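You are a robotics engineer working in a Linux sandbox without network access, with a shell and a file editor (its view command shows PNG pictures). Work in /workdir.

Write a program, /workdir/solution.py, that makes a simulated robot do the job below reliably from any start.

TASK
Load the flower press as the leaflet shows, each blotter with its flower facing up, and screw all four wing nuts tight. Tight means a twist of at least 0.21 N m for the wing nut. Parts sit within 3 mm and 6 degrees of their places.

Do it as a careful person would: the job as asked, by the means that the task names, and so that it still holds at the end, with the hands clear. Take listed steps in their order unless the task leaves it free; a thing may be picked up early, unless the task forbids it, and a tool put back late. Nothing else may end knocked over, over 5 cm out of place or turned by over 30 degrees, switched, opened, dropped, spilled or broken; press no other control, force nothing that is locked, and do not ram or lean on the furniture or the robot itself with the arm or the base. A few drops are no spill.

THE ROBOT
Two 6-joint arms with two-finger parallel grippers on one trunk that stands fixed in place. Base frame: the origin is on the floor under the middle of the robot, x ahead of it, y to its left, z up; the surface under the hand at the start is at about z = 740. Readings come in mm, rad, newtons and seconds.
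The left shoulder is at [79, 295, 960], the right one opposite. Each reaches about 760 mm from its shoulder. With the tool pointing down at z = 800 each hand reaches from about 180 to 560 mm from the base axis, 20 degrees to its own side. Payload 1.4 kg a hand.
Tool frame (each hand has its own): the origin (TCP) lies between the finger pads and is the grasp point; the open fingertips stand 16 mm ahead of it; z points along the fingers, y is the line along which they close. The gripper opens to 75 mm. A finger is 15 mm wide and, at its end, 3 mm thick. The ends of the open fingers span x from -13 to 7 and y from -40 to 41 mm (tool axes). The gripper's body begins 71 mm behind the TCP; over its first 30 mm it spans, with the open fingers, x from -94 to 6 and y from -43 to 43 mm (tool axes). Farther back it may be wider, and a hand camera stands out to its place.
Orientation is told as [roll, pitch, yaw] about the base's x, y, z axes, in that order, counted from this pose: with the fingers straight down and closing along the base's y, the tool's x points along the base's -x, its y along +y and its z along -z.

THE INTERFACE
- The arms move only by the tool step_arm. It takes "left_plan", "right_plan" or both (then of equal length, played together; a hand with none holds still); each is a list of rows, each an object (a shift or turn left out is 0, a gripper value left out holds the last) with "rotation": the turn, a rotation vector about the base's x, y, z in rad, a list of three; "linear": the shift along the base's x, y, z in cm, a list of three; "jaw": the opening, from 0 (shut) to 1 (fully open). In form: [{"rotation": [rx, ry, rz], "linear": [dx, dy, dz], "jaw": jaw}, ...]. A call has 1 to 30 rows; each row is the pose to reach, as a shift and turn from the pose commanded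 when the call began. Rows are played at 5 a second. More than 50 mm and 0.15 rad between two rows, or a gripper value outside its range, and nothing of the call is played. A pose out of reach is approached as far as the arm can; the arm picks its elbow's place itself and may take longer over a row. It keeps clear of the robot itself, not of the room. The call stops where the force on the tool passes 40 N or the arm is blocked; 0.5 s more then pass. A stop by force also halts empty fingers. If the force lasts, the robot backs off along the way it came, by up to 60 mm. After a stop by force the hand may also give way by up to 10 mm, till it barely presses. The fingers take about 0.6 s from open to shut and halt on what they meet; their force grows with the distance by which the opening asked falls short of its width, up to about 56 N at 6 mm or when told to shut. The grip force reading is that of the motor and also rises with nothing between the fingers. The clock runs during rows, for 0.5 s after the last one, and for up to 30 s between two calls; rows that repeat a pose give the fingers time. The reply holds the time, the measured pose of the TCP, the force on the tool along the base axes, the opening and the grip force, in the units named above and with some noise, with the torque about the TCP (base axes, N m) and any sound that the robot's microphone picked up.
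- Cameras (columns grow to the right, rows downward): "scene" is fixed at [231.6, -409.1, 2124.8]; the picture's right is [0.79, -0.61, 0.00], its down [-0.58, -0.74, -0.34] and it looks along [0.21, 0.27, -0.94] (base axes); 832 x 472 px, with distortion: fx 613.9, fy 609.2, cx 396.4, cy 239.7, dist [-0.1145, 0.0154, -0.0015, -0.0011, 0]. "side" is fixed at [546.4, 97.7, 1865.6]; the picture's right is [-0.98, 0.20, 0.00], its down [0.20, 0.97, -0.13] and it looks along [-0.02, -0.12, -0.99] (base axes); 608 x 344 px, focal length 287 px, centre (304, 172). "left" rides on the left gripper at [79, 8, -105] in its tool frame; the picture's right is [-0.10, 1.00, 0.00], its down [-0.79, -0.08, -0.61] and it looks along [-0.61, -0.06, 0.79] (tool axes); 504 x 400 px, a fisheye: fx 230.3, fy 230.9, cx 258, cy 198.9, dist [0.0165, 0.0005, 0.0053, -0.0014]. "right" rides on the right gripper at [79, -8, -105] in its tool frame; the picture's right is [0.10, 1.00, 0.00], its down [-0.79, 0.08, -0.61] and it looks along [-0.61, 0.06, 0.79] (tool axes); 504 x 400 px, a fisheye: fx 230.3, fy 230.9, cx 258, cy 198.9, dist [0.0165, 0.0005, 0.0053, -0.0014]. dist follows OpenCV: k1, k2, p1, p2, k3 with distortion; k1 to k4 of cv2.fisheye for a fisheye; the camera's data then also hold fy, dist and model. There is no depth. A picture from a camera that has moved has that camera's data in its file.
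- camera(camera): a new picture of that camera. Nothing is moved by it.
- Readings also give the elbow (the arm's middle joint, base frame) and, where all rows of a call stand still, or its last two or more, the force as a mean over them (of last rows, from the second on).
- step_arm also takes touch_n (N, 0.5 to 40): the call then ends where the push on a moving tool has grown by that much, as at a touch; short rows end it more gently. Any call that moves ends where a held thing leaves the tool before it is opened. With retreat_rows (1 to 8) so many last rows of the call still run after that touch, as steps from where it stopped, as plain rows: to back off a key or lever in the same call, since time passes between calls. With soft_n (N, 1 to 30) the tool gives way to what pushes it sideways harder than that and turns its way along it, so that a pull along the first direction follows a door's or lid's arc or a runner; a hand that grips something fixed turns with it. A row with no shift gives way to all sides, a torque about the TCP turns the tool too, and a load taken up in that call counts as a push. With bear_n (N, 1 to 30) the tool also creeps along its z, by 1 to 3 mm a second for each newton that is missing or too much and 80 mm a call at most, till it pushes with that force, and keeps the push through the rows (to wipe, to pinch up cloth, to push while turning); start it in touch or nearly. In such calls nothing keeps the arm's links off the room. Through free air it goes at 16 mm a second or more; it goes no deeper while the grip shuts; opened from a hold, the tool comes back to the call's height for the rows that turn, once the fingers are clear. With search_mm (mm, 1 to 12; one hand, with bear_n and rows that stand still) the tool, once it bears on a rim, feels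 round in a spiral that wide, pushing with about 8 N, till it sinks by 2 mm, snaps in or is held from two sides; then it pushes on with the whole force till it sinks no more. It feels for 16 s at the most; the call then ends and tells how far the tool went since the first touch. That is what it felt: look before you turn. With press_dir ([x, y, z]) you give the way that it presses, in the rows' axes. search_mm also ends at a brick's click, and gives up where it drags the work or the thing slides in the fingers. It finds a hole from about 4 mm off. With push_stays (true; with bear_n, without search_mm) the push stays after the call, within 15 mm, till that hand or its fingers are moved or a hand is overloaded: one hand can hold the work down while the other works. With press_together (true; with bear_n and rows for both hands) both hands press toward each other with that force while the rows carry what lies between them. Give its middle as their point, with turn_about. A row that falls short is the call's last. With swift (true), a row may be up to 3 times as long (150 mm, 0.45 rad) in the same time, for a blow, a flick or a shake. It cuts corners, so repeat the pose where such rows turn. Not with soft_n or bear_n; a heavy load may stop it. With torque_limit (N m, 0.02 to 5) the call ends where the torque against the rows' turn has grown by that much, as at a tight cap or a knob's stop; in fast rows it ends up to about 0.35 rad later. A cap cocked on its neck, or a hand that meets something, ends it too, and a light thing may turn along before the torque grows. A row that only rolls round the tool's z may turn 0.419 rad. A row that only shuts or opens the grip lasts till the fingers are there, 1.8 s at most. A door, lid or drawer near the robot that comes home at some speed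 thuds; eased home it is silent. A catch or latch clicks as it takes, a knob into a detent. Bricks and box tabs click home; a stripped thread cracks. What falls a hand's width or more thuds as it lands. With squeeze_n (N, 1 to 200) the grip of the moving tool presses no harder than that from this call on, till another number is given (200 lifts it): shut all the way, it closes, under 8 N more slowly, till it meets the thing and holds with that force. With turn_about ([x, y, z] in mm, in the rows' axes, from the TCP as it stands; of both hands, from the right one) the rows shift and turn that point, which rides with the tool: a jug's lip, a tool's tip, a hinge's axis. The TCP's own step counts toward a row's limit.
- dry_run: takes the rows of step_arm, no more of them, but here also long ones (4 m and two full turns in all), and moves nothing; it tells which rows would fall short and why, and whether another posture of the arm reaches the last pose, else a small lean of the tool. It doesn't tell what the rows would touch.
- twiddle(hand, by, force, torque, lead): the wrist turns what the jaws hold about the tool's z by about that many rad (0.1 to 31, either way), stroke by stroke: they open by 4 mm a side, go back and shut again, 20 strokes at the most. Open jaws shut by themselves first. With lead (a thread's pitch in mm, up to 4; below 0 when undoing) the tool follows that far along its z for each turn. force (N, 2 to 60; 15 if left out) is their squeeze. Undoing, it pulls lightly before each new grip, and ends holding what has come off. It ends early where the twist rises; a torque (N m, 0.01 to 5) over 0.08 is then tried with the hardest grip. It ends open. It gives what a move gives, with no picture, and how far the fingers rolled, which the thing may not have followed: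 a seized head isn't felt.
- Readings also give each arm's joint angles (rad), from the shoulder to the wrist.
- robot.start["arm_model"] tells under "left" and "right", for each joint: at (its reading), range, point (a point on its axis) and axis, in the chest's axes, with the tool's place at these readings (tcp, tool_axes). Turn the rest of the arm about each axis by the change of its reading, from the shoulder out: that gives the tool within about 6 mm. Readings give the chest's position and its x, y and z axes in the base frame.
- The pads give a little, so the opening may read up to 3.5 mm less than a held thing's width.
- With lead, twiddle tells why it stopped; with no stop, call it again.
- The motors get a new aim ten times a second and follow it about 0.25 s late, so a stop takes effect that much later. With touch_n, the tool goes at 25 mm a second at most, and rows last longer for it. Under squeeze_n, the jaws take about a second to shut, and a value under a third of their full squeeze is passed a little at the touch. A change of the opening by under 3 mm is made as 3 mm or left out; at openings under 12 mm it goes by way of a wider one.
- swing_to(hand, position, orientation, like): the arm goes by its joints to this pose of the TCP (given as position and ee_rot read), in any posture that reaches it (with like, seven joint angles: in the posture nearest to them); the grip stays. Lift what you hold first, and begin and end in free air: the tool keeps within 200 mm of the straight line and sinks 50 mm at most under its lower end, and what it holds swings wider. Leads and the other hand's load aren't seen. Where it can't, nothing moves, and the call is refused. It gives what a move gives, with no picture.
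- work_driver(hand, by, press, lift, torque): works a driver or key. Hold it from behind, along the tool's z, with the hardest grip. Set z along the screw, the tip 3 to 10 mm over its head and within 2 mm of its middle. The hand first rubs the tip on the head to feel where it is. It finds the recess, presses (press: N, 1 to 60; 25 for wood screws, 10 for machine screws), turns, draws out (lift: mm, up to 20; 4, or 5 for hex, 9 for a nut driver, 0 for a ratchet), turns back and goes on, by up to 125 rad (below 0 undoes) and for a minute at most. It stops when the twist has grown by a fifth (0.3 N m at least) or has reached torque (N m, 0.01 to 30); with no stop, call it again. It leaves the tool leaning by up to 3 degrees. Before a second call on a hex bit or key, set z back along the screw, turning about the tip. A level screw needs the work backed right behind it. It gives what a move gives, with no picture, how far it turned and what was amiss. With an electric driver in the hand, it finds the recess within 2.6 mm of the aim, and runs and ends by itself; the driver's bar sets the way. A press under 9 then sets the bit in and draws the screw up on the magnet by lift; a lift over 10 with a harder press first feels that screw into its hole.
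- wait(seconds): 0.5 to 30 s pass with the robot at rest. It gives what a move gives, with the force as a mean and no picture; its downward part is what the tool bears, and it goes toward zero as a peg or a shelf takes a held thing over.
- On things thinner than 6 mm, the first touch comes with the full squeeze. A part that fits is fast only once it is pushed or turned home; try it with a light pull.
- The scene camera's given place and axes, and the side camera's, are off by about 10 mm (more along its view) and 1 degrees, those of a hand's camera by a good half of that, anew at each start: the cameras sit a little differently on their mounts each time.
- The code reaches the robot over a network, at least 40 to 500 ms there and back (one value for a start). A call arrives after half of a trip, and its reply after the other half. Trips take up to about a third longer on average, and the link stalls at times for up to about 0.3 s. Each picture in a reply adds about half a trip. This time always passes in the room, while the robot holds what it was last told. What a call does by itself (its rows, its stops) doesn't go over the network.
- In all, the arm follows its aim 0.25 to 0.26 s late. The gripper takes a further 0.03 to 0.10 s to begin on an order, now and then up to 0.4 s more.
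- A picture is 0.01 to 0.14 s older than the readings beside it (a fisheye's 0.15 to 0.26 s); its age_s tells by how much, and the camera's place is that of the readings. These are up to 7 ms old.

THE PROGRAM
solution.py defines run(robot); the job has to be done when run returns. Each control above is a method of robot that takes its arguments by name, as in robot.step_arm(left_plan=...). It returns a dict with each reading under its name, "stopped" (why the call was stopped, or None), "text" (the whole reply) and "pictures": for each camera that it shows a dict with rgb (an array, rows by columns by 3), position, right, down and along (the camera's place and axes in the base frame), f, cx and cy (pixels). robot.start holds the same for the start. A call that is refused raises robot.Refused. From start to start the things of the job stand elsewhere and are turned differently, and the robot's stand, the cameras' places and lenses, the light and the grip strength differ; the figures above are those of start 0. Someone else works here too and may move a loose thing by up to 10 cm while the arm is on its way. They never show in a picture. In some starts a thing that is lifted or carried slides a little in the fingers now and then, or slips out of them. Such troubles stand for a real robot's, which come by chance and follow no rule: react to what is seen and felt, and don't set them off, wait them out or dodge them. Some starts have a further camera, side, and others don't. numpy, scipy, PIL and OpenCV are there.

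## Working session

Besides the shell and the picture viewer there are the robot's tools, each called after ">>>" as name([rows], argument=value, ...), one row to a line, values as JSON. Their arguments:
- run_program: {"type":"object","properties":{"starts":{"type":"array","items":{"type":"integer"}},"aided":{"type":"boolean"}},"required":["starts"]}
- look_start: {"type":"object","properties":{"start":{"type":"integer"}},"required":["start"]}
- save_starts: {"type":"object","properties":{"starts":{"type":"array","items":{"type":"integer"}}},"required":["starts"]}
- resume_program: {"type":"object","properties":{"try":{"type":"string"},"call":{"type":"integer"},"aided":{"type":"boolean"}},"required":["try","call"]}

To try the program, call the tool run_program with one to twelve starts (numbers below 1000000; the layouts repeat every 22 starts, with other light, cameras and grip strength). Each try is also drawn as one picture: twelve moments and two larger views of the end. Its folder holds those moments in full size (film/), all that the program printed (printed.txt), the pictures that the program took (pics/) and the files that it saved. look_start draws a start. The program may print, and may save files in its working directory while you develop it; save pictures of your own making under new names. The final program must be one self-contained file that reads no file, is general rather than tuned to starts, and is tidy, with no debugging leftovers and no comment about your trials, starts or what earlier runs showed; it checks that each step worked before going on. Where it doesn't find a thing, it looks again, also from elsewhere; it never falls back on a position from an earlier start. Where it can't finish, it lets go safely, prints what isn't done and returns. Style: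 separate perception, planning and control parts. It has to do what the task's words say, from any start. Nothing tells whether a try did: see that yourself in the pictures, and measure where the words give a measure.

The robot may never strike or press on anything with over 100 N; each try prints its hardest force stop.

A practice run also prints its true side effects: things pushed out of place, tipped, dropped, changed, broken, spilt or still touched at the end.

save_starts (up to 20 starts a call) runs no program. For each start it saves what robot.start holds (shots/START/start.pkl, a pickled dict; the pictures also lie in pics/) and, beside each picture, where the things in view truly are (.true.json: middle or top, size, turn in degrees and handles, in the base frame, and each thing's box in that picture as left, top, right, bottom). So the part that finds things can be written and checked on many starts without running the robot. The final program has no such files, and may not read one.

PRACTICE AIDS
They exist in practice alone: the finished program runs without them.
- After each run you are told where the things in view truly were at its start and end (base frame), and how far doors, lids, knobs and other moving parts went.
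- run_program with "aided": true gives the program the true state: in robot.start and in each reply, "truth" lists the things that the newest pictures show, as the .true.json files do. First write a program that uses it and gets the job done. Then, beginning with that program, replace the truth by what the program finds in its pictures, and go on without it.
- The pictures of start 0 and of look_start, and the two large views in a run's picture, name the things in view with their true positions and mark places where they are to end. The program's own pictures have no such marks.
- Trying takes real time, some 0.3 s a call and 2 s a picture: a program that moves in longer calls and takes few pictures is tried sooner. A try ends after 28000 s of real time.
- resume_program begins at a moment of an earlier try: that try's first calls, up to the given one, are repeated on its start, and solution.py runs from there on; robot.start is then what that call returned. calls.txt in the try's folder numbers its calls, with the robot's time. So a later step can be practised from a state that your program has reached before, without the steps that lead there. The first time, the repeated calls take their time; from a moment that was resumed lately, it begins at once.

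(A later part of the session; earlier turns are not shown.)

```bash
cd /workdir && cat src/p4*.py
```

```text
# ======================================================================================
# Planning: where parts belong, how to take them, where to put them, and the ways there
# ======================================================================================

TRAVEL_Z = 865.0
# Where the base is worked on: before both hands, or farther from the trunk if it has to stay on one side.
WORK_X, ONE_SIDED_WORK_X = 345.0, 366.0
LEAST_ROOM, LEAST_TURNING_RANGE = 0.03, 2.0
PITCHES = np.arange(-0.54, 0.67, 0.06)
# From where the gripper's body to where its camera would meet the table.
RIGHTING_PITCHES = np.linspace(-0.6, 0.98, 19)
TIPPING_LEAN, WINGS_DOWN_LEAN = 0.72, 1.85
GRASP_DEPTH = {"washer": 5.0, "nut": 7.5}
PUSH_OPENING = 6.0
# How far the hand may trail its command while it drags the base.
DRAG_LAG = 20.0
SQUEEZE = {"felt": 7.0, "washer": 15.0, "nut": 15.0}
FIRM_SQUEEZE = {"washer": 25.0, "nut": 45.0}


def leaflet_steps():
    """The parts in the leaflet's order, each with its seat in the base's frame."""
    steps, top = [], BASE_HEIGHT
    for layer in LAYERS:
        steps += [(kind, level_pose(0, stack * STUD_Y, top + underside(kind), 0)) for kind, stack in zip(layer, (1, -1))]
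        top += THICKNESS[layer[0]]
    for kind in BRASS:
        steps += [(kind, level_pose(*stud_tip(*stud)[:2], top + underside(kind), 0)) for stud in STUDS]
        top += THICKNESS["washer"]
    return steps


def heading_of(pose):
    """The yaw at which a tool closes along the pose's y axis."""
    return np.arctan2(-pose[0, 1], pose[1, 1])


def lies_over(body):
    return body.kind == "nut" and lean_of(body.pose) > 0.5


def unrest(pose):
    """How badly a part comes to rest if it is let go in this pose.

    Below 1 it comes to stand. A nut that can't be brought that far is best laid on its wing tips, as it can't roll there.
    """
    lean = lean_of(pose)
    return lean if lean < TIPPING_LEAN else 1 + abs(lean - NUT_REST_LEANS[-1]) / 2 + abs(pose[2, 1]) / 2


def aloft(arm, pose):
    """The pose lifted to the height for travel, and set as much more upright as the arm needs it there."""
    options = []
    for share in np.linspace(0, 1, 6):
        eased = swung(pose, pose[:3, 3], share * np.cross(UP, pose[:3, 2]))
        hull = apply(eased, arm.HULL)
        by_beam = hull[hull[:, 0] < arm.BEAM_X + 40, 2]
        options.append(raised(eased, max(0.0, TRAVEL_Z - pose[2, 3], *(arm.BEAM_Z + 20 - by_beam))))
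        if arm.room(options[-1]) > LEAST_ROOM:
            break
    return max(options, key=arm.room)


def route(arm, goal):
    """Poses that take the tool to the goal: directly if it is near, else up, across by the joints and down."""
    twist = twist_between(arm.pose, goal)
    if np.linalg.norm(twist[:2]) < 20 and np.linalg.norm(twist[3:]) < 0.25:
        return [goal]
    first, last = (arm.angles_for(aloft(arm, pose))[0] for pose in (arm.pose, goal))
    shares = np.linspace(0, 1, int(np.abs(last - first).max() / 0.12) + 2)
    return [aloft(arm, arm.true_pose(first + (last - first) * share)) for share in shares] + [goal]


def viewpoint(arm, point, distance, swing=0.0):
    """The most upright pose in reach that aims the tool at the point, turned aside by the swing; None if there is none."""
    bearing = np.arctan2(*(point - arm.points[0])[1::-1])
    for pitch in PITCHES[PITCHES > -0.01]:
        pose = tool_pose(point, 0.6 * bearing + swing, pitch) @ make_pose(-UP * distance)
        if arm.room(pose) > LEAST_ROOM:
            return pose
    return None


def finger_points(levels, openings):
    """Points, in the tool frame, that outline the fingers at these levels and openings."""
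    return np.array([[x, side * (opening / 2 + depth), level]
                     for level, back, thickness in zip(levels, *finger_at(np.array(levels)))
                     for x in np.linspace(back, FINGER_FRONT, 5) for depth in (0, thickness)
                     for side in (-1, 1) for opening in openings])


@functools.lru_cache(maxsize=None)
def hand_points(opening, width):
    """Points on the fingertips as they close, on the fingers behind them, and on the gripper's body and camera."""
    bulk = [grid(np.linspace(-98, 6, 6), np.linspace(-43, 43, 5), -58), grid([50, 75], [-30, 0, 30], -105)]
    return (finger_points([FINGER_REACH, 13.0, 8.0, 2.0], np.linspace(opening, width, 3)),
            finger_points(np.arange(-4.0, -60.0, -6.0), [opening]), np.vstack([part.reshape(-1, 3) for part in bulk]))


def fingertip_height(pose):
    return apply(pose, [[x, 0, FINGER_REACH] for x in (FINGER_BACK[0], FINGER_FRONT)])[:, 2].min()


def lowest_point(tool, body):
    """The height of the fingertips or of the body that they hold, whichever is lower, with the tool at this pose."""
    return min(apply(tool @ body.local, body.points)[:, 2].min(), fingertip_height(tool))


def headroom(relief, pose, opening, width, within=2, shifts=np.zeros(3)):
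    """How far the hand at the pose, or at each shift from it, is above all within so many mm of its fingertips."""
    parts = [apply(pose, points) + shifts[..., None, :] for points in hand_points(round(opening), round(width))]
    return np.min([(part[..., 2] - relief.height(part, near)).min(-1) - margin
                   for part, near, margin in zip(parts, (within, within + 1, 10), (0, 1, 3))], axis=0)


class Grasp:
    """A pinch on a body, told relative to it so that it follows the estimate.

    The pads close along the body's y turned by the heading, and take a plate so far along from its middle.
    Pads that close across a lying nut's wings pass between them and take the upper half of its hub.
    """

    def __init__(self, arm, body, heading, pitch, along=0.0, slack=0.0):
        self.arm, self.body, self.heading, self.pitch = arm, body, heading, pitch
        self.along, self.slack = along, slack
        self.by_hub = lies_over(body) and abs(np.sin(heading)) > 0.7
        self.depth = 5.0 if self.by_hub else GRASP_DEPTH.get(body.kind) or underside(body.kind) + 3.5
        self.ahead, self.lift, self.grounded, self.firmness = 0.0, 0.0, False, 0.0
        self.follow()

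    def follow(self):
        """Takes in the body's present pose, and gives the tool's."""
        if self.body.kind in PLATES:
            self.line = self.body.pose @ level_pose(self.along, 0, 0, self.heading)
            self.contacts = apply(self.line, [[0, side * PLATE_WIDTH / 2, 0] for side in (-1, 1)])
        else:
            rotation = turn(UP * (heading_of(self.body.pose) + self.heading))
            points = apply(self.body.pose, self.body.parts[0] if self.by_hub else self.body.points)
            points = points[points[:, 2] > points[:, 2].max() - 5.5] if self.by_hub else points
            reaches = [side * points @ rotation[:, 1] for side in (-1, 1)]
            self.contacts = np.array([points[reach > reach.max() - 0.6].mean(0) for reach in reaches])
            self.line = make_pose(self.contacts.mean(0), rotation)
        self.width = (self.contacts[1] - self.contacts[0]) @ self.line[:3, 1]
        self.forward = unit(np.cross(self.line[:3, 1], UP))
        self.deepest = self.line @ tool_pose(np.zeros(3), 0, self.pitch) @ make_pose(UP * (self.depth - FINGER_REACH))
        return self.pose

    @property
    def opening(self):
        return self.width + self.slack

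    @property
    def pose(self):
        return shifted(self.deepest, self.ahead * self.forward + self.lift * UP)

    def skew(self):
        """How far the pads are from lying square on the body."""
        if self.by_hub:
            return 1.5 * abs(self.forward @ self.body.pose[:3, 2])
        return abs((self.contacts[1] - self.contacts[0]) @ self.forward) / self.width

    def _holds(self, shifts):
        """How far both contacts lie within the pads, for each shift of the tool from its deepest pose."""
        x, _, z = apply(inverse(self.deepest), self.contacts - shifts[:, None]).transpose(2, 0, 1)
        return np.min([FINGER_REACH - z, 1.5 * (FINGER_FRONT - x), 1.5 * (x - finger_at(z)[0])], axis=(0, 2))

    def go_deep(self, relief, within, aheads=np.arange(-9.0, 9.1, 1.0)):
        """Comes as deep as the things below allow, so far ahead as holds best, and gives the share that holds.

        A grasp is grounded if the fingertips come down on what the body lies on, which makes their height sure.
        """
        shifts = np.outer(aheads, self.forward)
        shifts[:, 2] = np.maximum(-headroom(relief, self.deepest, self.opening, self.width, within, shifts), 0)
        holds = np.array([self._holds(shifts + error * self.forward) for error in (0.0, -1.3, 1.3)])
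        best = (np.minimum(holds.min(0), 4.0) - 0.04 * np.abs(aheads)).argmax()
        self.ahead, self.lift = aheads[best], shifts[best, 2]
        lowest = apply(self.body.pose, self.body.points)[:, 2].min()
        self.grounded = self.lift > 0 and fingertip_height(self.pose) < lowest + 2.0
        return np.clip(holds[0, best] * (2.0 if self.grounded else 1.0) / min(self.depth, 6.0), 0, 1)

    def promise(self):
        """How well the grasp serves to stand a lying nut up, at once or by laying it down anew.

        Wing tips that lie on the table are a sure hold, and the hub is one while they don't.
        """
        local = inverse(self.pose) @ self.body.pose
        left = min(unrest(tool_pose(np.zeros(3), 0, pitch) @ local) for pitch in RIGHTING_PITCHES)
        rights = left < TIPPING_LEAN - 0.1
        if self.by_hub != (lean_of(self.body.pose) > WINGS_DOWN_LEAN):
            return 0.9 * rights
        return -0.2 if rights or self.by_hub else -0.5

    def suits(self, opening):
        """Whether the fingers' opening shows that they have the body between them, and nothing else."""
        if self.by_hub:
            return 6.0 < opening < 13.0
        return self.width * (0.65 if self.body.kind == "felt" else 0.8) < opening < self.width + 4


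def likes(pose, others):
    """How many of the other poses are much like this one."""
    return sum(np.linalg.norm(twist_between(other, pose) / spread(25, 25, 0.4, 0.5)) < 1 for other in others)


def grasps_of(scene, body, tried=()):
    """The grasps on the body that are in reach and clear of the other things, the best first.

    Tried are tool poses that haven't led to a part being put on; grasps like them come later.
    """
    relief, scored, lying = scene.relief(body), [], lies_over(body)
    headings = np.arange(24) * np.pi / 12 if lying or body.kind == "washer" else (0.0, np.pi)
    alongs = (0.0, -14.0, 14.0, -28.0, 28.0, -42.0, 42.0) if body.kind in PLATES else (0.0,)
    pitches = RIGHTING_PITCHES[:-3] if lying else PITCHES[::2] if body.kind == "washer" else PITCHES
    for arm, heading, pitch, along in itertools.product(scene.arms.values(), headings, pitches, alongs):
        grasp = Grasp(arm, body, heading, pitch, along)
        room = arm.room(grasp.pose) if grasp.skew() < 0.6 else 0.0
        if room < LEAST_ROOM or arm.room(raised(grasp.pose, 60)) < LEAST_ROOM / 2:
            continue
        merit = 2 * min(room, 0.12) - 0.006 * abs(along) - 0.6 * grasp.skew() - 0.05 * abs(heading_of(grasp.pose))
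        merit += (grasp.promise() - 0.1 * abs(pitch) if lying else -0.5 * abs(pitch)) - 0.4 * likes(grasp.pose, tried)
        for slack in (13.0, 7.0):
            grasp = Grasp(arm, body, heading, pitch, along, slack)
            roomy, grasp.firmness = grasp.go_deep(relief, 4), grasp.go_deep(relief, 2)
            if grasp.firmness > 0.15 and arm.room(grasp.pose) > LEAST_ROOM / 2:
                own_side = 1e-4 * body.position[1] * arm.side
                scored.append((merit + 0.6 * (roomy + grasp.firmness) + 0.03 * slack + own_side, grasp))
    return [grasp for _, grasp in sorted(scored, key=lambda pair: -pair[0])]


def ways_out(relief, points, farthest_x):
    """Level shifts that take the points past everything to where there is more room, each with its merit, the best first."""
    shifts, ground = [], points[:, 2].min()
    for angle, length in itertools.product(np.arange(16) * np.pi / 8, (12.0, 24.0, 48.0, 96.0)):
        way = turn(UP * angle)[:, 0]
        track = points + np.arange(4.0, length + 1, 4.0)[:, None, None] * way
        if (relief.height(track) < track[..., 2] + 2.5).all() and track[-1, :, 0].max() < farthest_x:
            room = sum((relief.height(track[-1], within) < ground + 2.5).all() for within in (3, 6, 9, 15))
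            shifts.append((room - length * (2 + way[0]) / 150, way * length))
    return sorted(shifts, key=lambda pair: -pair[0])


def plan_push(scene, body, tried):
    """An arm, poses along which its fingertips sweep a hemmed-in part free, and the part's shift; None if there are none."""
    others, everything, points = scene.relief(body), scene.relief(), apply(body.pose, body.points)
    short_of_leaflet = max(tray.position[0] for tray in scene.known("tray")) + TRAY_X + 40
    middle, pushes, shifts = points.mean(0), [], ways_out(others, points, short_of_leaflet)[:16]
    pitches = PITCHES[PITCHES > -0.01][1::2]
    for (merit, shift), arm, yaw, pitch in itertools.product(shifts, scene.arms.values(), np.linspace(-1, 1, 5), pitches):
        way, length = unit(shift), np.linalg.norm(shift)
        tool = tool_pose(middle + way * ((points - middle) @ way).min(), yaw, pitch) @ make_pose(-UP * FINGER_REACH)
        poses = [shifted(tool, way * along) for along in np.linspace(-12, length - 3, 3 + int(length / 10))]
        if arm.room(poses[0], poses[-1]) < LEAST_ROOM:
            continue
        lifts = [-headroom(others if index else everything, pose, PUSH_OPENING, PUSH_OPENING) for index, pose in enumerate(poses)]
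        poses = [raised(pose, max(lifts[index:])) for index, pose in enumerate(poses)]
        bite = (points[:, 2].max() - fingertip_height(poses[1])) / np.ptp(points[:, 2])
        if bite > 0.2:
            pushes.append((merit + 2 * min(bite, 0.7) - pitch - 0.2 * abs(yaw) - 1.5 * likes(poses[0], tried), arm, poses, shift))
    return max(pushes, key=lambda push: push[0])[1:] if pushes else None


def lying_on(scene, body):
    """The loose plates that rest on the body."""
    points = apply(body.pose, grid(*(np.arange(low + 2, high - 1, 2) for low, high in body.boxes[0].T[:2]), 0))
    return [other for other in scene.loose(*PLATES) if other is not body and other.position[2] > body.position[2] + 1
            and (Relief([other]).height(points) > body.position[2]).mean() > 0.03]


def plan_loading(scene, body, seat, tried):
    """A grasp with which one hand brings the body to the seat, and the seat turned to suit it; None if there is none."""
    if lies_over(body) or lying_on(scene, body):
        return None
    base = scene.base.pose
    if body.kind in PLATES:
        yaws = [np.pi * round(wrap(yaw_of(body.pose) - yaw_of(base)) / np.pi)]
    else:
        yaws = np.arange(24) * np.pi / 12
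    seats = [seat @ level_pose(0, 0, 0, yaw) for yaw in yaws]
    for grasp in grasps_of(scene, body, tried)[:150]:
        tools = [base @ turned @ inverse(body.pose) @ grasp.pose for turned in seats]
        rooms = np.array([grasp.arm.room(tool, raised(tool, 60)) for tool in tools])
        if rooms.max() > LEAST_ROOM:
            ease = np.minimum(rooms, 0.2) - 0.03 * np.abs([heading_of(tool) for tool in tools]) - (rooms <= LEAST_ROOM)
            return grasp, seats[ease.argmax()]
    return None


def can_be_righted(scene, relief, pose):
    """Whether a nut that lies in this pose, or nearly, can be taken so that one pitch of the hand stands it up."""
    yaws = np.arctan2(pose[1, 2], pose[0, 2]) + np.array([-0.25, 0.0, 0.25])
    tools = [tool_pose(apply(pose, UP * WING_TIP_Z), yaw, RIGHTING_PITCHES[0]) @ make_pose(-UP * 12) for yaw in yaws]
    tools = [raised(tool, TABLE_Z + 0.5 - fingertip_height(tool)) for tool in tools]
    return (abs(yaws[1]) < 1.6 and all(headroom(relief, tool, 44, 31) > -1 for tool in tools)
            and any(arm.room(*tools, raised(tools[1], 60)) > 2 * LEAST_ROOM for arm in scene.arms.values()))


def plan_putting_down(scene, arm, body, near, reserved, tried):
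    """A tool pose that sets the held body on bare table near a point, as upright as can be; None if there is none.

    Reserved are poses of the base that have to stay free.
    """
    relief = Relief([other for other in scene.inventory if other is not body], [(pose, scene.base) for pose in reserved])
    nearest_x = max(tray.position[0] for tray in scene.known("tray")) - (300 if body.kind in PLATES else 275)
    spots = grid(np.arange(230, 460, 15.0), np.arange(-420, 421, 15.0), TABLE_Z).reshape(-1, 3)
    spots = spots[np.argsort(np.linalg.norm(spots[:, :2] - near, axis=1))]
    pitches = RIGHTING_PITCHES if body.kind == "nut" else PITCHES
    tilts = (0.0, -0.55, 0.55) if body.kind == "nut" and abs(body.local[1, 2]) > 0.7 else (0.0,)
    tools = [tool_pose(np.zeros(3), *angles) for angles in itertools.product(np.arange(-9, 10) * np.pi / 12, pitches, tilts)]

    def awkwardness(tool):
        pose = tool @ body.local
        turned = 0.3 * abs(yaw_of(pose)) if body.kind in PLATES else 0.04 * abs(heading_of(tool))
        return unrest(pose) + turned + 0.1 * abs(tool[2, 0])

    second_best = None
    for tool in sorted(tools, key=awkwardness)[:240]:
        pose = tool @ body.local
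        tool = shifted(tool, np.r_[-pose[:2, 3], 0.1 - lowest_point(tool, body)])
        places = spots[:, None] + apply(tool @ body.local, body.edges[0].points)
        free = (relief.gap(places).min(1) > (22 if body.kind in PLATES else 45)) & (places[..., 0].min(1) > nearest_x)
        for goal in (shifted(tool, spot) for spot in spots[free][:120:5]):
            if (arm.room(goal, raised(goal, 50)) > LEAST_ROOM and not likes(goal, tried)
                    and headroom(relief, goal, arm.opening + 12, arm.opening) > -2.5):
                if unrest(pose) < 1 or body.kind != "nut" or can_be_righted(scene, relief, goal @ body.local):
                    return goal
                second_best = goal if second_best is None else second_best
    return second_best


def base_outline(pose):
    return apply(pose, Edges.rectangle(BASE_LENGTH / 2, BASE_WIDTH / 2, 0, "wood").points)


def base_route(scene, work_x=WORK_X):
    """Poses along which the base slides out from between the trays to where the hands reach its studs from above."""
    trays, poses = Relief(scene.known("tray")), [scene.base.pose]

    def cost(pose):
        return 0.05 * abs(pose[1, 3]) + 25 * abs(yaw_of(pose)) - min(trays.gap(base_outline(pose)).min(), 16)

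    for _ in range(60):
        (x, y), yaw = poses[-1][:2, 3], yaw_of(poses[-1])
        options = [level_pose(x + np.clip(work_x - x, -12, 12), y + shift, TABLE_Z, yaw + swing)
                   for shift in (0, -3, 3, -8, 8) for swing in (0, -0.02, 0.02)]
        best = min(options, key=cost)
        if np.allclose(best, poses[-1]):
            break
        poses.append(best)
    return base_route(scene, ONE_SIDED_WORK_X) if work_x == WORK_X and abs(poses[-1][1, 3]) > 70 else poses


def in_the_way(scene, poses):
    """The loose parts that the base would meet along these poses."""
    swept = Relief([], [(pose, scene.base) for pose in poses])
    return [body for body in scene.loose(*PLATES, *BRASS) if swept.gap(apply(body.pose, body.points)).min() < 4]


def plan_base_grip(scene, poses):
    """An arm, its tool's pose in the base's frame, and the openings to enter and to hold with; None if there is none.

    The fingers spread between the two near studs, or between the boards once these are on.
    """
    parts = scene.riding_on(scene.base)
    top = max([BASE_HEIGHT] + [body.local[2, 3] + underside(body.kind) for body in parts if body.kind in PLATES])
    if sum(body.kind == "board" for body in parts) == 2:
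        point, inward, openings = [-20.0, 0, top], [3.0, 0, -7.0], (20.0, 38.0)
    else:
        point, inward, openings = [-HOLE_X, 0, STUD_TOP], [7.0, 0, min(6.0, STUD_TOP - top - 22)], (50.0, FULL_OPENING)
    arms = sorted(scene.arms.values(), key=lambda arm: abs(arm.points[0, 1] - scene.base.position[1]))
    overshoot = np.clip(poses[-1][:3, 3] - poses[0][:3, 3], -DRAG_LAG, DRAG_LAG)
    places = [raised(poses[0], 60), *poses[::3], poses[-1], shifted(poses[-1], overshoot), raised(poses[-1], 60)]
    for pitch, arm in itertools.product(PITCHES[PITCHES > -0.01], arms):
        local = tool_pose(point, 0, pitch) @ make_pose(inward)
        if arm.room(*(place @ local for place in places)) > LEAST_ROOM:
            return arm, local, openings
    return None


def turning_range(arm, point):
    """The lowest and the highest yaw between which the upright tool turns about the point."""
    yaws = np.arange(-3.1, 3.11, 0.05)
    runs, _ = ndimage.label([arm.room(tool_pose(point, yaw)) > 0.02 for yaw in yaws])
    longest = yaws[runs == np.bincount(runs, runs > 0).argmax()]
    return (longest[0], longest[-1]) if runs.any() else (0.0, 0.0)


def first_yaw(nut, offset, high):
    """The highest yaw in range at which the pads close at this angle to the nut's wings, or nearly."""
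    return high - max((high + 0.15 - yaw_of(nut.pose) - offset) % np.pi - 0.15, 0.0)


def plan_turning(scene, nut, offset):
    """The arm that best turns the nut with its pads at this angle to the wings, and its lowest and highest yaw.

    By the wing tips it makes half turn after half turn, and across the hub a single stroke.
    """
    def merit(plan):
        arm, low, high = plan
        stroke = min(first_yaw(nut, offset, high) - low, 1.2) if offset else min(high - low, 3.5)
        return stroke - 0.001 * abs(arm.points[0, 1] - nut.position[1]) - 2 * (high - low < LEAST_TURNING_RANGE)

    tip = apply(scene.base.pose, stud_tip(*np.sign(nut.local[1::-1, 3])))
    return max(((arm, *turning_range(arm, tip)) for arm in scene.arms.values()), key=merit)
```

```bash
cd /workdir && cat src/p5*.py src/p7*.py
```

```text
# ======================================================================================
# Control: one hand's moves, grips and looks
# ======================================================================================

class Setback(Exception):
    """A step didn't work as planned."""


class ShortOfReach(Setback):
    """The arm has stopped short of a pose."""


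class Hand:
    """Drives one arm by the poses its tool is truly to have, and feeds the scene with its readings and pictures."""

    ROWS_PER_CALL = 30

    def __init__(self, robot, finder, name):
        self.robot, self.finder, self.scene, self.name = robot, finder, finder.scene, name
        self.arm = self.scene.arms[name]
        self.take_in(robot.start)
        self.commanded, self.lag, self.descents, self.view = self.reading, np.zeros(6), 0, None
        picture = robot.start["pictures"][name]
        camera = make_pose(picture["position"], np.array([picture["right"], picture["down"], picture["along"]]).T)
        self.arm.mount = squared_up(inverse(self.reading) @ camera)

    @property
    def pose(self):
        return self.arm.pose

    @property
    def held(self):
        return next((body for body in self.scene.known() if body.carrier is self.arm), None)

    def take_in(self, reply):
        rotation = Rotation.from_euler("xyz", reply[self.name + "_ee_rot"]).as_matrix() @ TOOL_DOWN
        self.reading = make_pose(reply[self.name + "_position"], rotation)
        self.clock, self.twist_torque = reply["clock"], reply[self.name + "_torque"][2]
        self.arm.opening = reply[self.name + "_width"]
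        self.scene.arm_moved(self.arm, self.arm.inverse(self.reading)[0])

    def play(self, commands, opening=None, **options):
        """Plays poses, given as the readings they are to bring; False if a torque limit ended them."""
        for first in range(0, len(commands), self.ROWS_PER_CALL):
            part = [self.arm.drawn_in(command) for command in commands[first:first + self.ROWS_PER_CALL]]
            twists = [twist_between(self.commanded, command) for command in part]
            rows = [{"linear": (twist[:3] / 10).tolist(), "rotation": twist[3:].tolist()} for twist in twists]
            if opening is not None:
                rows[0]["jaw"] = float(np.clip(opening / FULL_OPENING, 0, 1))
            reply = self.robot.step_arm(**{self.name + "_plan": rows}, **options)
            self.take_in(reply)
            self.commanded = part[-1]
            if reply["stopped"]:
                self._find_command()
                if "torque_limit" in options:
                    return False
                raise Setback(f"the {self.name} hand {reply['stopped'].split(';')[0]}")
            if any(key.startswith(self.name + " hand out of reach") for key in reply):
                self._find_command()
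                raise ShortOfReach(f"the {self.name} hand doesn't reach where it is to go")
        return True

    def _find_command(self):
        """After a stop the robot has a command of its own choosing, which shows where the arm comes to rest."""
        self.take_in(self.robot.step_arm(**{self.name + "_plan": [{"linear": [0, 0, 0]}] * 3}))
        self.commanded = self.reading

    def reading_for(self, pose):
        return self.arm.forward(self.arm.angles_for(pose)[0])[0]

    def glide(self, ends, speeds, turn_rate=0.13, hold=3, **options):
        """Goes straight from command to command, at so many mm and rad a row, and holds still for the arm to come to rest."""
        commands = [self.commanded]
        for end, speed in zip(ends, np.broadcast_to(speeds, len(ends))):
            start = commands[-1]
            twist = twist_between(start, end)
            rows = int(np.ceil(max(np.linalg.norm(twist[:3]) / speed, np.linalg.norm(twist[3:]) / turn_rate, 1)))
            commands += [nudged(start, twist * (row + 1) / rows) for row in range(rows)]
        return self.play(commands[1:] + commands[-1:] * hold, **options)

    def move(self, *poses, speed=35.0, **options):
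        return self.glide([self.reading_for(pose) for pose in poses], speed, **options)

    def travel(self, goal, **options):
        self.descents = 0
        for _ in range(4):
            with contextlib.suppress(ShortOfReach):
                self.move(*route(self.arm, goal), **options)
                if np.all(np.abs(twist_between(self.reading, self.commanded)) < spread(10, 12, 0.05, 0.05)):
                    return
                self._find_command()
        raise Setback(f"the {self.name} hand doesn't arrive where it is to go")

    def rise(self):
        """Goes up to the height for travel."""
        if self.pose[2, 3] < TRAVEL_Z - 15:
            self.move(aloft(self.arm, self.pose), speed=12.0)

    def shift(self, height, speed=12.0, **options):
        """Moves the command straight up or down."""
        self.glide([raised(self.commanded, height)], speed, **options)

    def descend(self, goal, speed=4.0, may_touch=False):
        """Comes down onto the pose from above, aiming off by the lag that the last descents left.

        The joints' friction makes the arm end the same way whenever it comes the same way.
        """
        command = nudged(self.reading_for(goal), self.lag)
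        run_up = [raised(command, 12)] * 3 if self.pose[2, 3] < goal[2, 3] + 6 else []
        self.glide(run_up + [command], [15.0] * len(run_up) + [speed])
        change = twist_between(self.reading, self.commanded) - self.lag
        change[2] *= not may_touch
        self.descents += 1
        self.lag = np.clip(self.lag + max(1 / self.descents, 0.6) * change, -spread(8, 7, 0.04, 0.04), spread(8, 16, 0.04, 0.04))

    def settle(self, goal, tolerance, speed=4.0, touch=False):
        """Descends onto the pose, or presses lightly on what is there, until it is met; the distance that is left."""
        for _ in range(4):
            self.descend(raised(goal, -3.0 * touch), speed, touch)
            miss = np.abs((self.pose[:3, 3] - goal[:3, 3]) * [1, 1, 0.4 if touch else 1]).max()
            if miss < tolerance:
                break
        return miss

    def stir(self, radius):
        """Leads the command round a widening level spiral and back, so that a pressed hole can find its stud."""
        shares = np.arange(1, 21) / 20
        circle = np.stack([np.cos(5 * np.pi * shares), np.sin(5 * np.pi * shares), 0 * shares], 1)
        self.play([shifted(self.commanded, radius * (0.4 + 0.6 * share) * way) for share, way in zip(shares, circle)]
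                  + [self.commanded] * 2)

    def set_opening(self, opening, squeeze=200.0):
        self.play([self.commanded] * 2, opening, squeeze_n=squeeze)

    def picture(self):
        return self.robot.camera(camera=self.name)["pictures"][self.name]

    def look(self, seek=()):
        if self.held:
            self.scene.loosen(self.held, spread(0.1, 0.15, 0.003, 0.003))
        if self.held and self.held.kind == "felt":
            self.held.squash = np.clip((self.arm.opening + 0.4) / PLATE_WIDTH, 0.7, 1)
        self.view = self.scene.view_from(self.arm, self.picture())
        self.finder.observe(self.view, self.arm, seek)

    def calibrate_camera(self):
        """Fits the camera's mount to pictures of the fingers; how well they bear it out."""
        shots = []
        for opening in (34.0, 46.0, 60.0, FULL_OPENING):
            self.set_opening(opening)
            shots.append((self.picture(), self.arm.opening))
        self.arm.mount, support = fit_mount(shots, self.arm.mount)
        return support


class Crew:
    """The two hands, of which one works while the other waits at its own side."""

    def __init__(self, robot, finder):
        self.hands = [Hand(robot, finder, name) for name in finder.scene.arms]

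    @property
    def clock(self):
        return max(hand.clock for hand in self.hands)

    def call(self, arm):
        for hand in self.hands:
            if hand.arm is not arm and (hand.pose[1, 3] * hand.arm.side < 290 or hand.pose[2, 3] < TRAVEL_Z - 15):
                self.park(hand)
        return next(hand for hand in self.hands if hand.arm is arm)

    @staticmethod
    def park(hand):
        hand.travel(tool_pose([310, 380 * hand.arm.side, 930]))


# ======================================================================================
# The job
# ======================================================================================

class Job:
    """Goes through the leaflet's steps, and after a setback makes the hands free and tries the step again."""

    TRIES, PATIENCE = 24, 1500.0
    LOADING_LEEWAY, TURNING_LEEWAY = 35.0, 14.0

    def __init__(self, robot):
        self.scene = Scene(robot.start)
        self.finder = Finder(self.scene)
        self.crew = Crew(robot, self.finder)
        self.scout = Scout(self.finder, self.crew)
        self.handler, self.screwer = Handler(self.scout), Screwer(self.scout)
        self.troubles = (Setback, robot.Refused)
        self.base_way, self.placed = [], {}
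        steps = leaflet_steps()
        nuts = [index for index, (kind, _) in enumerate(steps) if kind == "nut"]
        self.steps = steps
        self.to_do = [("find the kit", self.scout.survey)]
        for index, (kind, seat) in enumerate(steps):
            self.to_do.append((f"put the {self._name(index)} on", functools.partial(self._load, index)))
            if kind == "nut":
                self.to_do.append((f"run the {self._name(index)} down", functools.partial(self._run_down, index)))
        for verb, index in itertools.product(("tighten", "retighten"), nuts):
            self.to_do.append((f"{verb} the {self._name(index)}", functools.partial(self._tighten, index)))
        self.to_do.append(("slide the press back", self._return_base))

    def _name(self, index):
        kind, seat = self.steps[index]
        end = "" if kind in PLATES else "far " if seat[0, 3] > 0 else "near "
        return f"{end}{'left' if seat[1, 3] > 0 else 'right'} {kind}"

    def carry_out(self):
        while self.to_do and self._persist(*self.to_do[0]):
            self.to_do.pop(0)

    def _persist(self, title, action):
        """Tries a step until it works, so many times and for so many seconds at most."""
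        deadline = self.crew.clock + self.PATIENCE
        for _ in range(self.TRIES):
            try:
                action()
                return True
            except self.troubles as trouble:
                print(f"While trying to {title}: {trouble}.")
                self.free_hands()
            if self.crew.clock > deadline:
                break
        return False

    def free_hands(self):
        """Sets down what a hand still holds, and lifts both clear with open fingers."""
        for hand in self.crew.hands:
            for remedy in [self._set_down] * 3 + [self._withdraw]:
                try:
                    remedy(hand)
                except self.troubles as trouble:
                    print(f"While freeing the {hand.name} hand: {trouble}.")

    def _set_down(self, hand):
        if hand.held:
            hand.rise()
        if hand.held and hand.arm.opening > 3:
            self.handler.put_down(hand, hand.pose[:2, 3], self.base_way)

    def _withdraw(self, hand):
        if hand.held:
            self.scene.lose(hand.held)
        if hand.pose[2, 3] < TRAVEL_Z - 15:
            hand.glide([hand.reading], 10.0)
            hand.set_opening(min(hand.arm.opening + 10, FULL_OPENING))
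            hand.rise()

    def _bring_base(self, leeway):
        """Makes sure that the base is known and stands where it is worked on, or by the leeway nearer to the trunk."""
        scene = self.scene
        self.scout.find("tray", 2)
        self.scout.find("base")
        for _ in range(8):
            poses = base_route(scene)
            (x, y), yaw = poses[0][:2, 3] - poses[-1][:2, 3], abs(yaw_of(poses[0]))
            if STUD_Y * yaw - leeway < x < 20 and abs(y) < 45 and yaw < 0.3:
                return
            self.base_way = self.base_way or poses
            obstacles = in_the_way(scene, poses)
            if obstacles:
                self._set_aside(obstacles[0], poses)
            else:
                self.handler.slide_base(poses)
        raise Setback("the base doesn't come within reach")

    def _set_aside(self, body, reserved=()):
        """Moves the body to bare table in front, as upright as can be, or else makes room round it."""
        scene, tried = self.scene, self.handler.tried
        if body.kind in BRASS and not self.finder.is_settled(body):
            self.scout.inspect(body)
        grasps = [] if lying_on(scene, body) else grasps_of(scene, body, tried)
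        if not grasps:
            others = lying_on(scene, body) or [other for other in scene.loose(*PLATES, *BRASS) if other is not body]
            gaps = [Relief([other]).gap(apply(body.pose, body.points)).min() for other in others]
            grasps = grasps_of(scene, others[int(np.argmin(gaps))], tried) if others and min(gaps) < 25 else []
        hemmed_in = scene.relief(body).gap(apply(body.pose, body.points)).min() < 12
        change_tack = sum(np.linalg.norm(pose[:3, 3] - body.position) < 45 for pose in tried) % 3 == 2
        if body.kind in BRASS and (not grasps or hemmed_in and (grasps[0].firmness < 0.4) != change_tack):
            push = plan_push(scene, body, tried)
            if push:
                self.handler.push(body, *push)
                return self.scout.inspect(body)
        if not grasps:
            scene.lose(body)
            raise Setback(f"there is no way to take the {body.kind}")
        self.handler.pick(grasps[0])
        hand, body = self.crew.call(grasps[0].arm), grasps[0].body
        near = (300.0, 0.0) if body.kind in PLATES else (330.0, scene.base.position[1] + 210 * hand.arm.side)
        self.handler.put_down(hand, np.array(near), [*self.base_way, *reserved])
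        if body.kind in BRASS:
            self.scout.inspect(body)
        else:
            hand.look(INVENTORY)

    def _load(self, index):
        scene, (kind, seat) = self.scene, self.steps[index]
        for _ in range(12):
            self._bring_base(self.LOADING_LEEWAY)
            strays = sum(body.strayed for body in scene.missing(kind))
            self.scout.find(kind, max(len(scene.loose(kind)) + strays, 1))
            place = (scene.base.pose @ seat)[:3, 3]
            bodies = sorted(scene.loose(kind), key=lambda body: np.linalg.norm(body.position - place) + 150 * lies_over(body))
            if np.linalg.norm((bodies[0].position - place) * [1, 1, 0.4]) < 4 and lean_of(bodies[0].pose) < 0.1:
                place[2] = max(place[2], bodies[0].position[2] * (kind == "nut"))
                scene.reset(bodies[0], make_pose(place, bodies[0].pose[:3, :3]), spread(0.5, 2, 0.005, 0.01), scene.base)
                self.placed[index] = bodies[0]
                return
            if kind in BRASS and not self.finder.is_settled(bodies[0]):
                self.scout.inspect(bodies[0])
                continue
            plan = next(filter(None, (plan_loading(scene, body, seat, self.handler.tried) for body in bodies[:4 if kind in PLATES else 1])), None)
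            if plan is None:
                self._set_aside(bodies[0])
                continue
            grasp, turned_seat = plan
            self.handler.pick(grasp)
            self.handler.thread(self.crew.call(grasp.arm), turned_seat)
            self.placed[index] = grasp.body
            return
        raise Setback(f"the {kind} doesn't come to lie so that it can be put on")

    def _run_down(self, index):
        if self.placed[index].carrier is not self.scene.base:
            self._load(index)
        self._bring_base(self.TURNING_LEEWAY)
        self.screwer.run_down(self.placed[index], self.steps[index][1])

    def _tighten(self, index):
        self._bring_base(self.TURNING_LEEWAY)
        self.screwer.tighten(self.placed[index])

    def _return_base(self):
        """Slides the press back the way it came, as far as that is free, and stops short of the leaflet."""
        base = self.scene.base
        others = self.scene.relief(*self.scene.riding_on(base))
        poses = list(itertools.takewhile(lambda pose: others.gap(base_outline(pose)).min() > 2, self.base_way[:0:-1]))
        for _ in range(4):
            self.scout.find("base")
            distances = [np.linalg.norm(pose[:3, 3] - base.position) for pose in poses]
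            if not poses or distances[-1] < 18:
                return
            self.handler.slide_base([base.pose] + poses[np.argmin(distances):])
        raise Setback("the press doesn't come back to its place")

    def finish(self):
        self.free_hands()
        for hand in self.crew.hands:
            try:
                self.crew.park(hand)
            except self.troubles as trouble:
                print(f"While parking the {hand.name} hand: {trouble}.")
        if self.to_do:
            print("Not done: " + "; ".join(title for title, _ in self.to_do) + ".")
        else:
            print("The press is loaded and all four wing nuts are tight.")


def run(robot):
    job = Job(robot)
    try:
        job.carry_out()
    finally:
        job.finish()
```

```bash
cd /workdir && cat src/p3b*.py
```

```text
# ======================================================================================
# Perception: finding the things whose place isn't known
# ======================================================================================

class Finder:
    """Brings views into the scene: follows the known things, drops those that are gone and finds missing ones.

    Each of its searches gives candidates for one kind of thing, as a pose and its deviations, the best first.
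    """

    CELL = 2.5
    LEAST_SEEN, LEAST_SUPPORT = 10.0, 0.28

    def __init__(self, scene):
        self.scene = scene
        self.linked, self.found_by, self.inspected = False, {}, {}

    @staticmethod
    def _good_support(body):
        return {"tray": 0.5, "base": 0.42, "nut": 0.45, "felt": 0.55}.get(body.kind, 0.65)

    def borne_out(self, body):
        """Whether the last view showed the body where it is thought to be. Brass in the fingers' shade shows little."""
        shaded = body.kind in BRASS and isinstance(body.carrier, Arm)
        return body.found and body.support * min(body.seen / self.LEAST_SEEN, 1) > self.LEAST_SUPPORT - 0.1 * shaded

    def observe(self, view, arm, seek=()):
        """Takes in a view, and seeks the missing things of these kinds in it."""
        scene = self.scene
        for body in scene.loose():
            scene.loosen(body, spread(0.3, 0, 0, 0.003) if body is scene.base else spread(0.1, 0, 0, 0.0005))
        bodies = [body for body in scene.known() if self.linked or self.found_by[body] is arm]
        self._follow(view, arm, bodies)
        for body in bodies:
            if body.carrier in (None, arm) and body.seen > self.LEAST_SEEN and np.linalg.norm(body.position - view.eye) < 300:
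                if body.support < self._good_support(body):
                    self._reconsider(view, arm, body)
                body.misses = body.misses + 1 if body.support < 0.22 else 0
                if body.misses >= 2 and body.carrier is None:
                    scene.lose(body)
        for kind in dict.fromkeys(INVENTORY):
            if kind in seek and scene.missing(kind):
                self._discover(view, arm, kind)

    def _follow(self, view, arm, bodies):
        """Fits the known things to the view; if they fit badly as a whole, the arm may be further off than thought."""
        scene, memento = self.scene, self.scene.memento()
        support = scene.absorb(view, arm, bodies)
        if support < 0.5:
            scene.go_back(memento)
            scene.unsettle(arm, 2.8)
            better = max(support + 0.1, 0.35)
            if scene.absorb(view, arm, bodies, better) < better:
                scene.go_back(memento)
                scene.absorb(view, arm, bodies)

    def link(self, view, arm):
        """Ties the two arms' estimates together, by an observed view of the base that the other arm has found."""
        scene, memento = self.scene, self.scene.memento()
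        for pose, deviations in self._search_base(view, arm):
            scene.impose_sighting(scene.base, arm, pose, deviations)
            self.linked = self._fit(view, arm, scene.base, self._good_support(scene.base))
        if not self.linked:
            scene.go_back(memento)

    def _fit(self, view, arm, body, least_support):
        return self.scene.absorb(view, arm, self.scene.riding_on(body), least_support) >= least_support and self.borne_out(body)

    def _reconsider(self, view, arm, body):
        """Tries other poses for a body that fits badly, and keeps one if it fits much better."""
        scene, memento, seen, support = self.scene, self.scene.memento(), body.seen, body.support
        options, fits = [(body.pose, body.freedom)], [(support + 0.12, support, seen, memento)]
        if body.carrier is None and body.kind not in BRASS:
            body.found = False
            options += [option for option in self._search(view, arm, body.kind)
                        if np.linalg.norm(option[0][:3, 3] - body.position) < (130 if support < 0.22 else 40)][:1]
            body.found = True
        elif body.carrier and body.kind == "nut":
            pinch = apply(body.pose, UP * WING_TIP_Z)
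            options += [(swung(body.pose, pinch, arm.pose[:3, 1] * angle), body.freedom / 2) for angle in (-0.8, -0.4, 0.4, 0.8)]
        for pose, deviations in options:
            if body.carrier:
                scene.reset(body, pose, deviations, arm)
            else:
                scene.sight(body, arm, pose, deviations)
            if self._fit(view, arm, body, self._good_support(body) - 0.1):
                merit = body.support * (min(body.seen / seen, 1) if body.carrier else 1)
                fits.append((merit, body.support, body.seen, scene.memento()))
            scene.go_back(memento)
        _, body.support, body.seen, best = max(fits, key=lambda fit: fit[0])
        scene.go_back(best)
        view.pose = arm.pose @ arm.mount

    def _discover(self, view, arm, kind):
        new = list(zip(self.scene.missing(kind), self._search(view, arm, kind)))
        for body, (pose, deviations) in new:
            self.scene.sight(body, arm, pose, deviations)
            self.found_by[body] = arm
        for body, _ in new:
            body.found = self._fit(view, arm, body, self._good_support(body) - 0.15)

    def _search(self, view, arm, kind):
        if kind == "tray":
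            return self._search_tray(view, arm)
        if not self.scene.known("tray"):
            return []
        if kind == "base":
            return self._search_base(view, arm)
        return self._search_brass(view, arm, kind) if kind in BRASS else self._search_plates(view, arm, kind)

    def _in_bounds(self, position):
        """Whether a loose thing can be there; behind the trays stands the leaflet with its pictures of them."""
        trays = self.scene.known("tray")
        if len(trays) < 2:
            return all(np.abs(apply(inverse(trays[0].pose), position)[:2]) < [TRAY_X, TRAY_Y])
        xs, ys, _ = np.array([tray.position for tray in trays]).T
        return position[0] < xs.max() + TRAY_X + 60 and ys.min() - TRAY_Y - 110 < position[1] < ys.max() + TRAY_Y + 110

    def _unexplained(self, view, arm, kinds):
        """An image that is 1 where the picture shows neither the hand nor a known thing of these kinds."""
        image = view.past_hand(arm).copy()
        for body in self.scene.known(*kinds):
            for part in body.parts:
                outline = view.project(apply(body.pose, part))
                if np.ptp(outline, axis=0).max() < view.size[0]:
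                    fill_outline(image, outline, 0)
        return cv2.erode(image, np.ones((5, 5)))

    def _placements(self, view, marks, yaws, least):
        """Poses on the table, best first, at which weighted marks cover high values of their images.

        Each mark is an image, points at one height in the thing's frame, and their weights.
        """
        xs, ys = view.eye[0] + np.arange(-120, 400, self.CELL), view.eye[1] + np.arange(-380, 380, self.CELL)
        scores = np.zeros((len(yaws), len(xs), len(ys)), np.float32)
        for image, points, weights in marks:
            flat = view.sample(view.project(grid(xs, ys, TABLE_Z + points[0, 2])), image.astype(np.float32))
            half = int(np.linalg.norm(points[:, :2], axis=1).max() / self.CELL) + 1
            for score, yaw in zip(scores, yaws):
                kernel = np.zeros((2 * half + 1,) * 2, np.float32)
                cells = np.round((points @ turn(UP * yaw).T)[:, :2] / self.CELL).astype(int) + half
                np.add.at(kernel, tuple(cells.T), weights)
                score += cv2.filter2D(flat, -1, kernel, borderType=cv2.BORDER_CONSTANT)
        best = scores.max(0)
        while best.max() > least:
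            i, j = np.unravel_index(best.argmax(), best.shape)
            yield level_pose(xs[i], ys[j], TABLE_Z, yaws[scores[:, i, j].argmax()])
            best[max(i - 24, 0):i + 25, max(j - 16, 0):j + 17] = 0

    @staticmethod
    def _border_mark(image, edges, inward=4.0, outward=5.0):
        """A mark that rewards the image just inside the edges and penalises it just outside."""
        points = np.vstack([edges.points - inward * edges.outward, edges.points + outward * edges.outward])
        return image, points, np.repeat([1.0, -1.0], len(edges.points)) / len(edges.points)

    def _search_tray(self, view, arm):
        """Seeks a tray by its lining; the end with the small parts faces the robot's middle."""
        image = view.mask_of("lining") * self._unexplained(view, arm, ["tray"])
        mark = self._border_mark(image, Edges.rectangle(TRAY_X, TRAY_Y, TRAY_HEIGHT, "lining"), 6.0, 8.0)
        return [(pose @ level_pose(0, 0, 0, np.pi * (pose[1, 3] < 0)), spread(15, 0, 0, 0.06))
                for pose in itertools.islice(self._placements(view, [mark], np.arange(-0.3, 0.31, 0.025), 0.33), 1)]

    def _search_plates(self, view, arm, kind):
        """Seeks plates at the height of the trays, and once the press is in use at its heights too."""
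        image = (view.mask_of(kind) - 0.5) * self._unexplained(view, arm, [kind])
        for level in (TRAY_REST, 30.0, 50.0, STUD_TOP)[:4 if self.scene.base.found else 1]:
            edges = Edges.rectangle(PLATE_LENGTH / 2, PLATE_WIDTH / 2, level + THICKNESS[kind], kind)
            marks = [self._border_mark(image, edges), self._border_mark(image * 0.5, edges, 11.0, 9.0)]
            found = []
            for pose in self._placements(view, marks, np.arange(-1.56, 1.57, 0.06), 0.85) if (image > 0).sum() > 400 else ():
                if self._in_bounds(pose[:3, 3]):
                    pose, deviations = self._plate_at_rest(view, kind, raised(pose, level + underside(kind)))
                    if abs(pose[2, 3] - TABLE_Z - level - underside(kind)) < 16:
                        found.append((pose, deviations))
            if found:
                return found
        return []

    def _plate_at_rest(self, view, kind, pose):
        """A plate's pose, moved along the line of sight onto what bears it, and its deviations."""
        seated = view.on_level(pose[:3, 3], TABLE_Z + TRAY_REST + underside(kind))
        for tray in self.scene.known("tray"):
            x, y, _ = apply(inverse(tray.pose), seated)
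            if abs(x) < 12 and np.abs(y - PLATE_SEATS_Y).min() < 9 and abs(wrap(yaw_of(pose) - yaw_of(tray.pose), np.pi)) < 0.15:
                return make_pose(seated, pose[:3, :3]), spread(3, 0.1, 0.001, 0.05)
        under = grid(np.arange(4, PLATE_LENGTH - 3, 2), np.arange(4, PLATE_WIDTH - 3, 2), 0) - [PLATE_LENGTH / 2, PLATE_WIDTH / 2, 0]
        heights = self.scene.relief().height(apply(pose, under))
        position = view.on_level(pose[:3, 3], (heights.max() + np.percentile(heights, 90)) / 2 + underside(kind))
        deviations = spread(4, 0.2, 0.002, 0.05) if np.ptp(heights) < 1 else np.array([4, 4, 4, 0.2, 0.12, 0.05])
        return make_pose(position, pose[:3, :3]), deviations

    def _search_base(self, view, arm):
        """Seeks the base by its outline, and by its studs or the top plates on it."""
        base, free = self.scene.base, self._unexplained(view, arm, ["tray"])
        logs = cv2.GaussianBlur(np.log(view.rgb + 12), (0, 0), 1.0)
        edginess = np.clip(np.linalg.norm(np.dstack(np.gradient(logs, axis=(0, 1))), axis=2) / 0.05, 0, 1)
        marks = [self._border_mark(edginess * free, base.edges[0], 0.0, -9.0)]
        plates = sorted((body for body in self.scene.riding_on(base) if body.kind in PLATES), key=lambda body: body.local[2, 3])
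        tops = {body.local[1, 3] > 0: body for body in plates}.values()
        for top in tops:
            edges = Edges(apply(top.local, top.edges[0].points), top.edges[0].outward @ top.local[:3, :3].T, top.kind)
            marks.append(self._border_mark(view.mask_of(top.kind) * free / len(tops), edges))
        blueness = cv2.morphologyEx(logs[..., 2] - logs[..., 0], cv2.MORPH_TOPHAT, np.ones((17, 17)))
        steel = cv2.dilate(np.clip((blueness - 0.08) / 0.12, 0, 1), np.ones((3, 3)))
        for z in () if plates else np.linspace(BASE_HEIGHT + 6, STUD_TOP - 4, 4):
            studs = np.array([stud_tip(*stud) for stud in STUDS]) + UP * (z - STUD_TOP)
            marks.append((steel * free, np.vstack([studs, studs + [0, 12, 0], studs - [0, 12, 0]]), np.repeat([2, -1, -1], 4) / 32))
        placements = self._placements(view, marks, yaw_of(base.pose) + np.arange(-0.6, 0.61, 0.03), 0.75)
        return [(pose, spread(4, 0, 0, 0.04)) for pose in placements if self._in_bounds(pose[:3, 3])][:1]

    def _search_brass(self, view, arm, kind):
        evidence = self.brass_evidence(view, arm)
        blobs = cv2.morphologyEx((evidence > 0.3).astype(np.uint8), cv2.MORPH_CLOSE, np.ones((3, 3)))
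        _, _, statistics, centres = cv2.connectedComponentsWithStats(blobs)
        relief, found = self.scene.relief(), []
        for area, centre in zip(statistics[1:, cv2.CC_STAT_AREA], centres[1:]):
            line = view.eye + view.rays(centre) * np.arange(40.0, 330.0)[:, None]
            for spot in line[line[:, 2] < relief.height(line) + 6][:1]:
                if 50 < area * (np.linalg.norm(spot - view.eye) / view.focal[0]) ** 2 < 1200 and self._in_bounds(spot):
                    found.append(self.identify([(view, evidence)], spot))
        found = sorted((result for result in found if result[1] == kind and result[0] > 0.3), key=lambda result: -result[0])
        return [result[2:] for index, result in enumerate(found)
                if all(np.linalg.norm(result[2][:3, 3] - better[2][:3, 3]) > 12 for better in found[:index])]

    def brass_evidence(self, view, arm):
        """An image that is 1 on brass, below 0 on other things, and 0 on the hand, known brass and the yellow flower."""
        view.blockers = self.scene.blockers()
        return ((1.6 * view.likeness(view.rgb, "brass") - 0.6) * self._unexplained(view, arm, BRASS + ("yellow",))).astype(np.float32)

    def identify(self, sightings, spot, thorough=False):
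        """What brass thing lies near the spot and how, from views with their evidence: score, kind, pose, deviations."""
        cell = 0.8
        across = np.arange(-40, 41) * cell
        ground = float(np.percentile(self.scene.relief().height(spot + grid(across[33:48], across[33:48], 0)), 30))
        plane = grid(spot[0] + across, spot[1] + across, ground + 6)
        patches = []
        for view, evidence in sightings:
            patch = view.sample(view.project(plane), evidence)
            in_sight = view.unhidden(plane.reshape(-1, 3)).reshape(patch.shape)
            patches.append(np.where(in_sight | (patch > 0), patch, 0.3 * patch))

        def overlap(kind, pose, slack):
            """The brass that the thing's outline explains at its best shift, that per area, and the shifted pose."""
            sums, area = 0, 0
            for (view, _), patch in zip(sightings, patches):
                stencil = np.zeros(patch.shape, np.float32)
                for part in BRASS_PARTS[kind]:
                    fill_outline(stencil, (view.on_level(apply(pose, part), ground + 6) - plane[0, 0])[:, 1::-1] / cell, 1.0)
                matches = cv2.matchTemplate(cv2.copyMakeBorder(patch, *[slack] * 4, cv2.BORDER_CONSTANT), stencil, cv2.TM_CCORR)
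                sums, area = sums + 0.3 * matches + 0.7 * cv2.dilate(matches, np.ones((5, 5))), area + stencil.sum()
            shift = (np.array(np.unravel_index(sums.argmax(), sums.shape)) - slack) * cell
            return sums.max(), sums.max() / max(area, 1), shifted(pose, np.r_[shift, 0])

        results = []
        for kind, pose, likelihood in self._brass_rests(spot, ground, thorough):
            on_peg = likelihood > 1
            explained, share, pose = overlap(kind, pose, 5 if on_peg else 14)
            deviations = spread(1.5, 0.1, 0.002, 0.15) if on_peg else spread(2, 1.0, 0.15, 0.15)
            deviations[5] *= kind == "nut"
            results.append((explained * likelihood, share, kind, pose, deviations))
        return max(results, key=lambda result: result[0])[1:]

    def adopt(self, sightings, arm, spot, body):
        """Enters the missing body as what these views, the last of them the arm's present one, show at the spot."""
        spot = self.identify(sightings, spot)[2][:3, 3]
        share, kind, pose, deviations = self.identify(sightings, spot, thorough=True)
        if share < 0.25 or kind != body.kind:
            return False
        self.scene.sight(body, arm, pose, deviations * 0.6)
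        self.scene.absorb(sightings[-1][0], arm, [body], self.LEAST_SUPPORT)
        self.inspected[body] = body.position
        return True

    def is_settled(self, body):
        """Whether a loose brass thing sits on a peg, or has been inspected where it lies."""
        pegs = [apply(tray.pose, [x, SMALL_PARTS_Y, TRAY_REST]) for tray in self.scene.known("tray") for x in PEGS_X[body.kind]]
        places = (pegs if lean_of(body.pose) < 0.05 else []) + [self.inspected.get(body, np.zeros(3))]
        return np.linalg.norm(places - body.position, axis=1).min() < 4

    def find_wings(self, view, arm, nut):
        """Finds anew how a nut on its stud is turned; False if it isn't to be seen there."""
        scene, pose, fits = self.scene, nut.pose, []
        for yaw in np.arange(8) * np.pi / 8:
            memento = scene.memento()
            scene.reset(nut, pose @ level_pose(0, 0, 0, yaw), spread(0.15, 1.5, 0.003, 0.15), scene.base)
            scene.absorb(view, arm, [nut], 0.0)
            fits.append((nut.support, nut.seen, scene.memento()))
            scene.go_back(memento)
        nut.support, nut.seen, best = max(fits, key=lambda fit: fit[0])
        if self.borne_out(nut):
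            scene.go_back(best)
        view.pose = arm.pose @ arm.mount
        return self.borne_out(nut)

    def _brass_rests(self, spot, ground, propped_too):
        """The ways in which a washer or a nut can rest near the spot: kind, pose and likelihood, which is over 1 on a peg."""
        yaws = np.arange(24) * np.pi / 12
        tilts = [("nut", lean, 0.0, 1.0) for lean in NUT_REST_LEANS] + [("washer", 0.0, 0.0, 1.0)]
        if propped_too:
            tilts += [("nut", lean, roll, 0.93) for lean in (0.5, 1.0, 1.3, 1.57, 1.85, 2.13, 2.6) for roll in (-0.7, -0.35, 0, 0.35, 0.7)]
            tilts += [("washer", lean, 0.0, 0.93) for lean in (0.3, 0.6)]
        for (kind, lean, roll, likelihood), yaw in itertools.product(tilts, yaws):
            rotation = turn(UP * yaw) @ turn([0, lean, 0]) @ turn(UP * roll)
            yield kind, make_pose([*spot[:2], ground - (np.vstack(BRASS_PARTS[kind]) @ rotation[2]).min()], rotation), likelihood
        for tray, kind in itertools.product(self.scene.known("tray"), BRASS):
            for peg in apply(tray.pose, [[x, SMALL_PARTS_Y, TRAY_REST + (kind == "washer")] for x in PEGS_X[kind]]):
                if np.linalg.norm(peg - spot) < 15:
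                    yield from ((kind, level_pose(*peg, yaw), 1.1) for yaw in yaws[:12 if kind == "nut" else 1])
```

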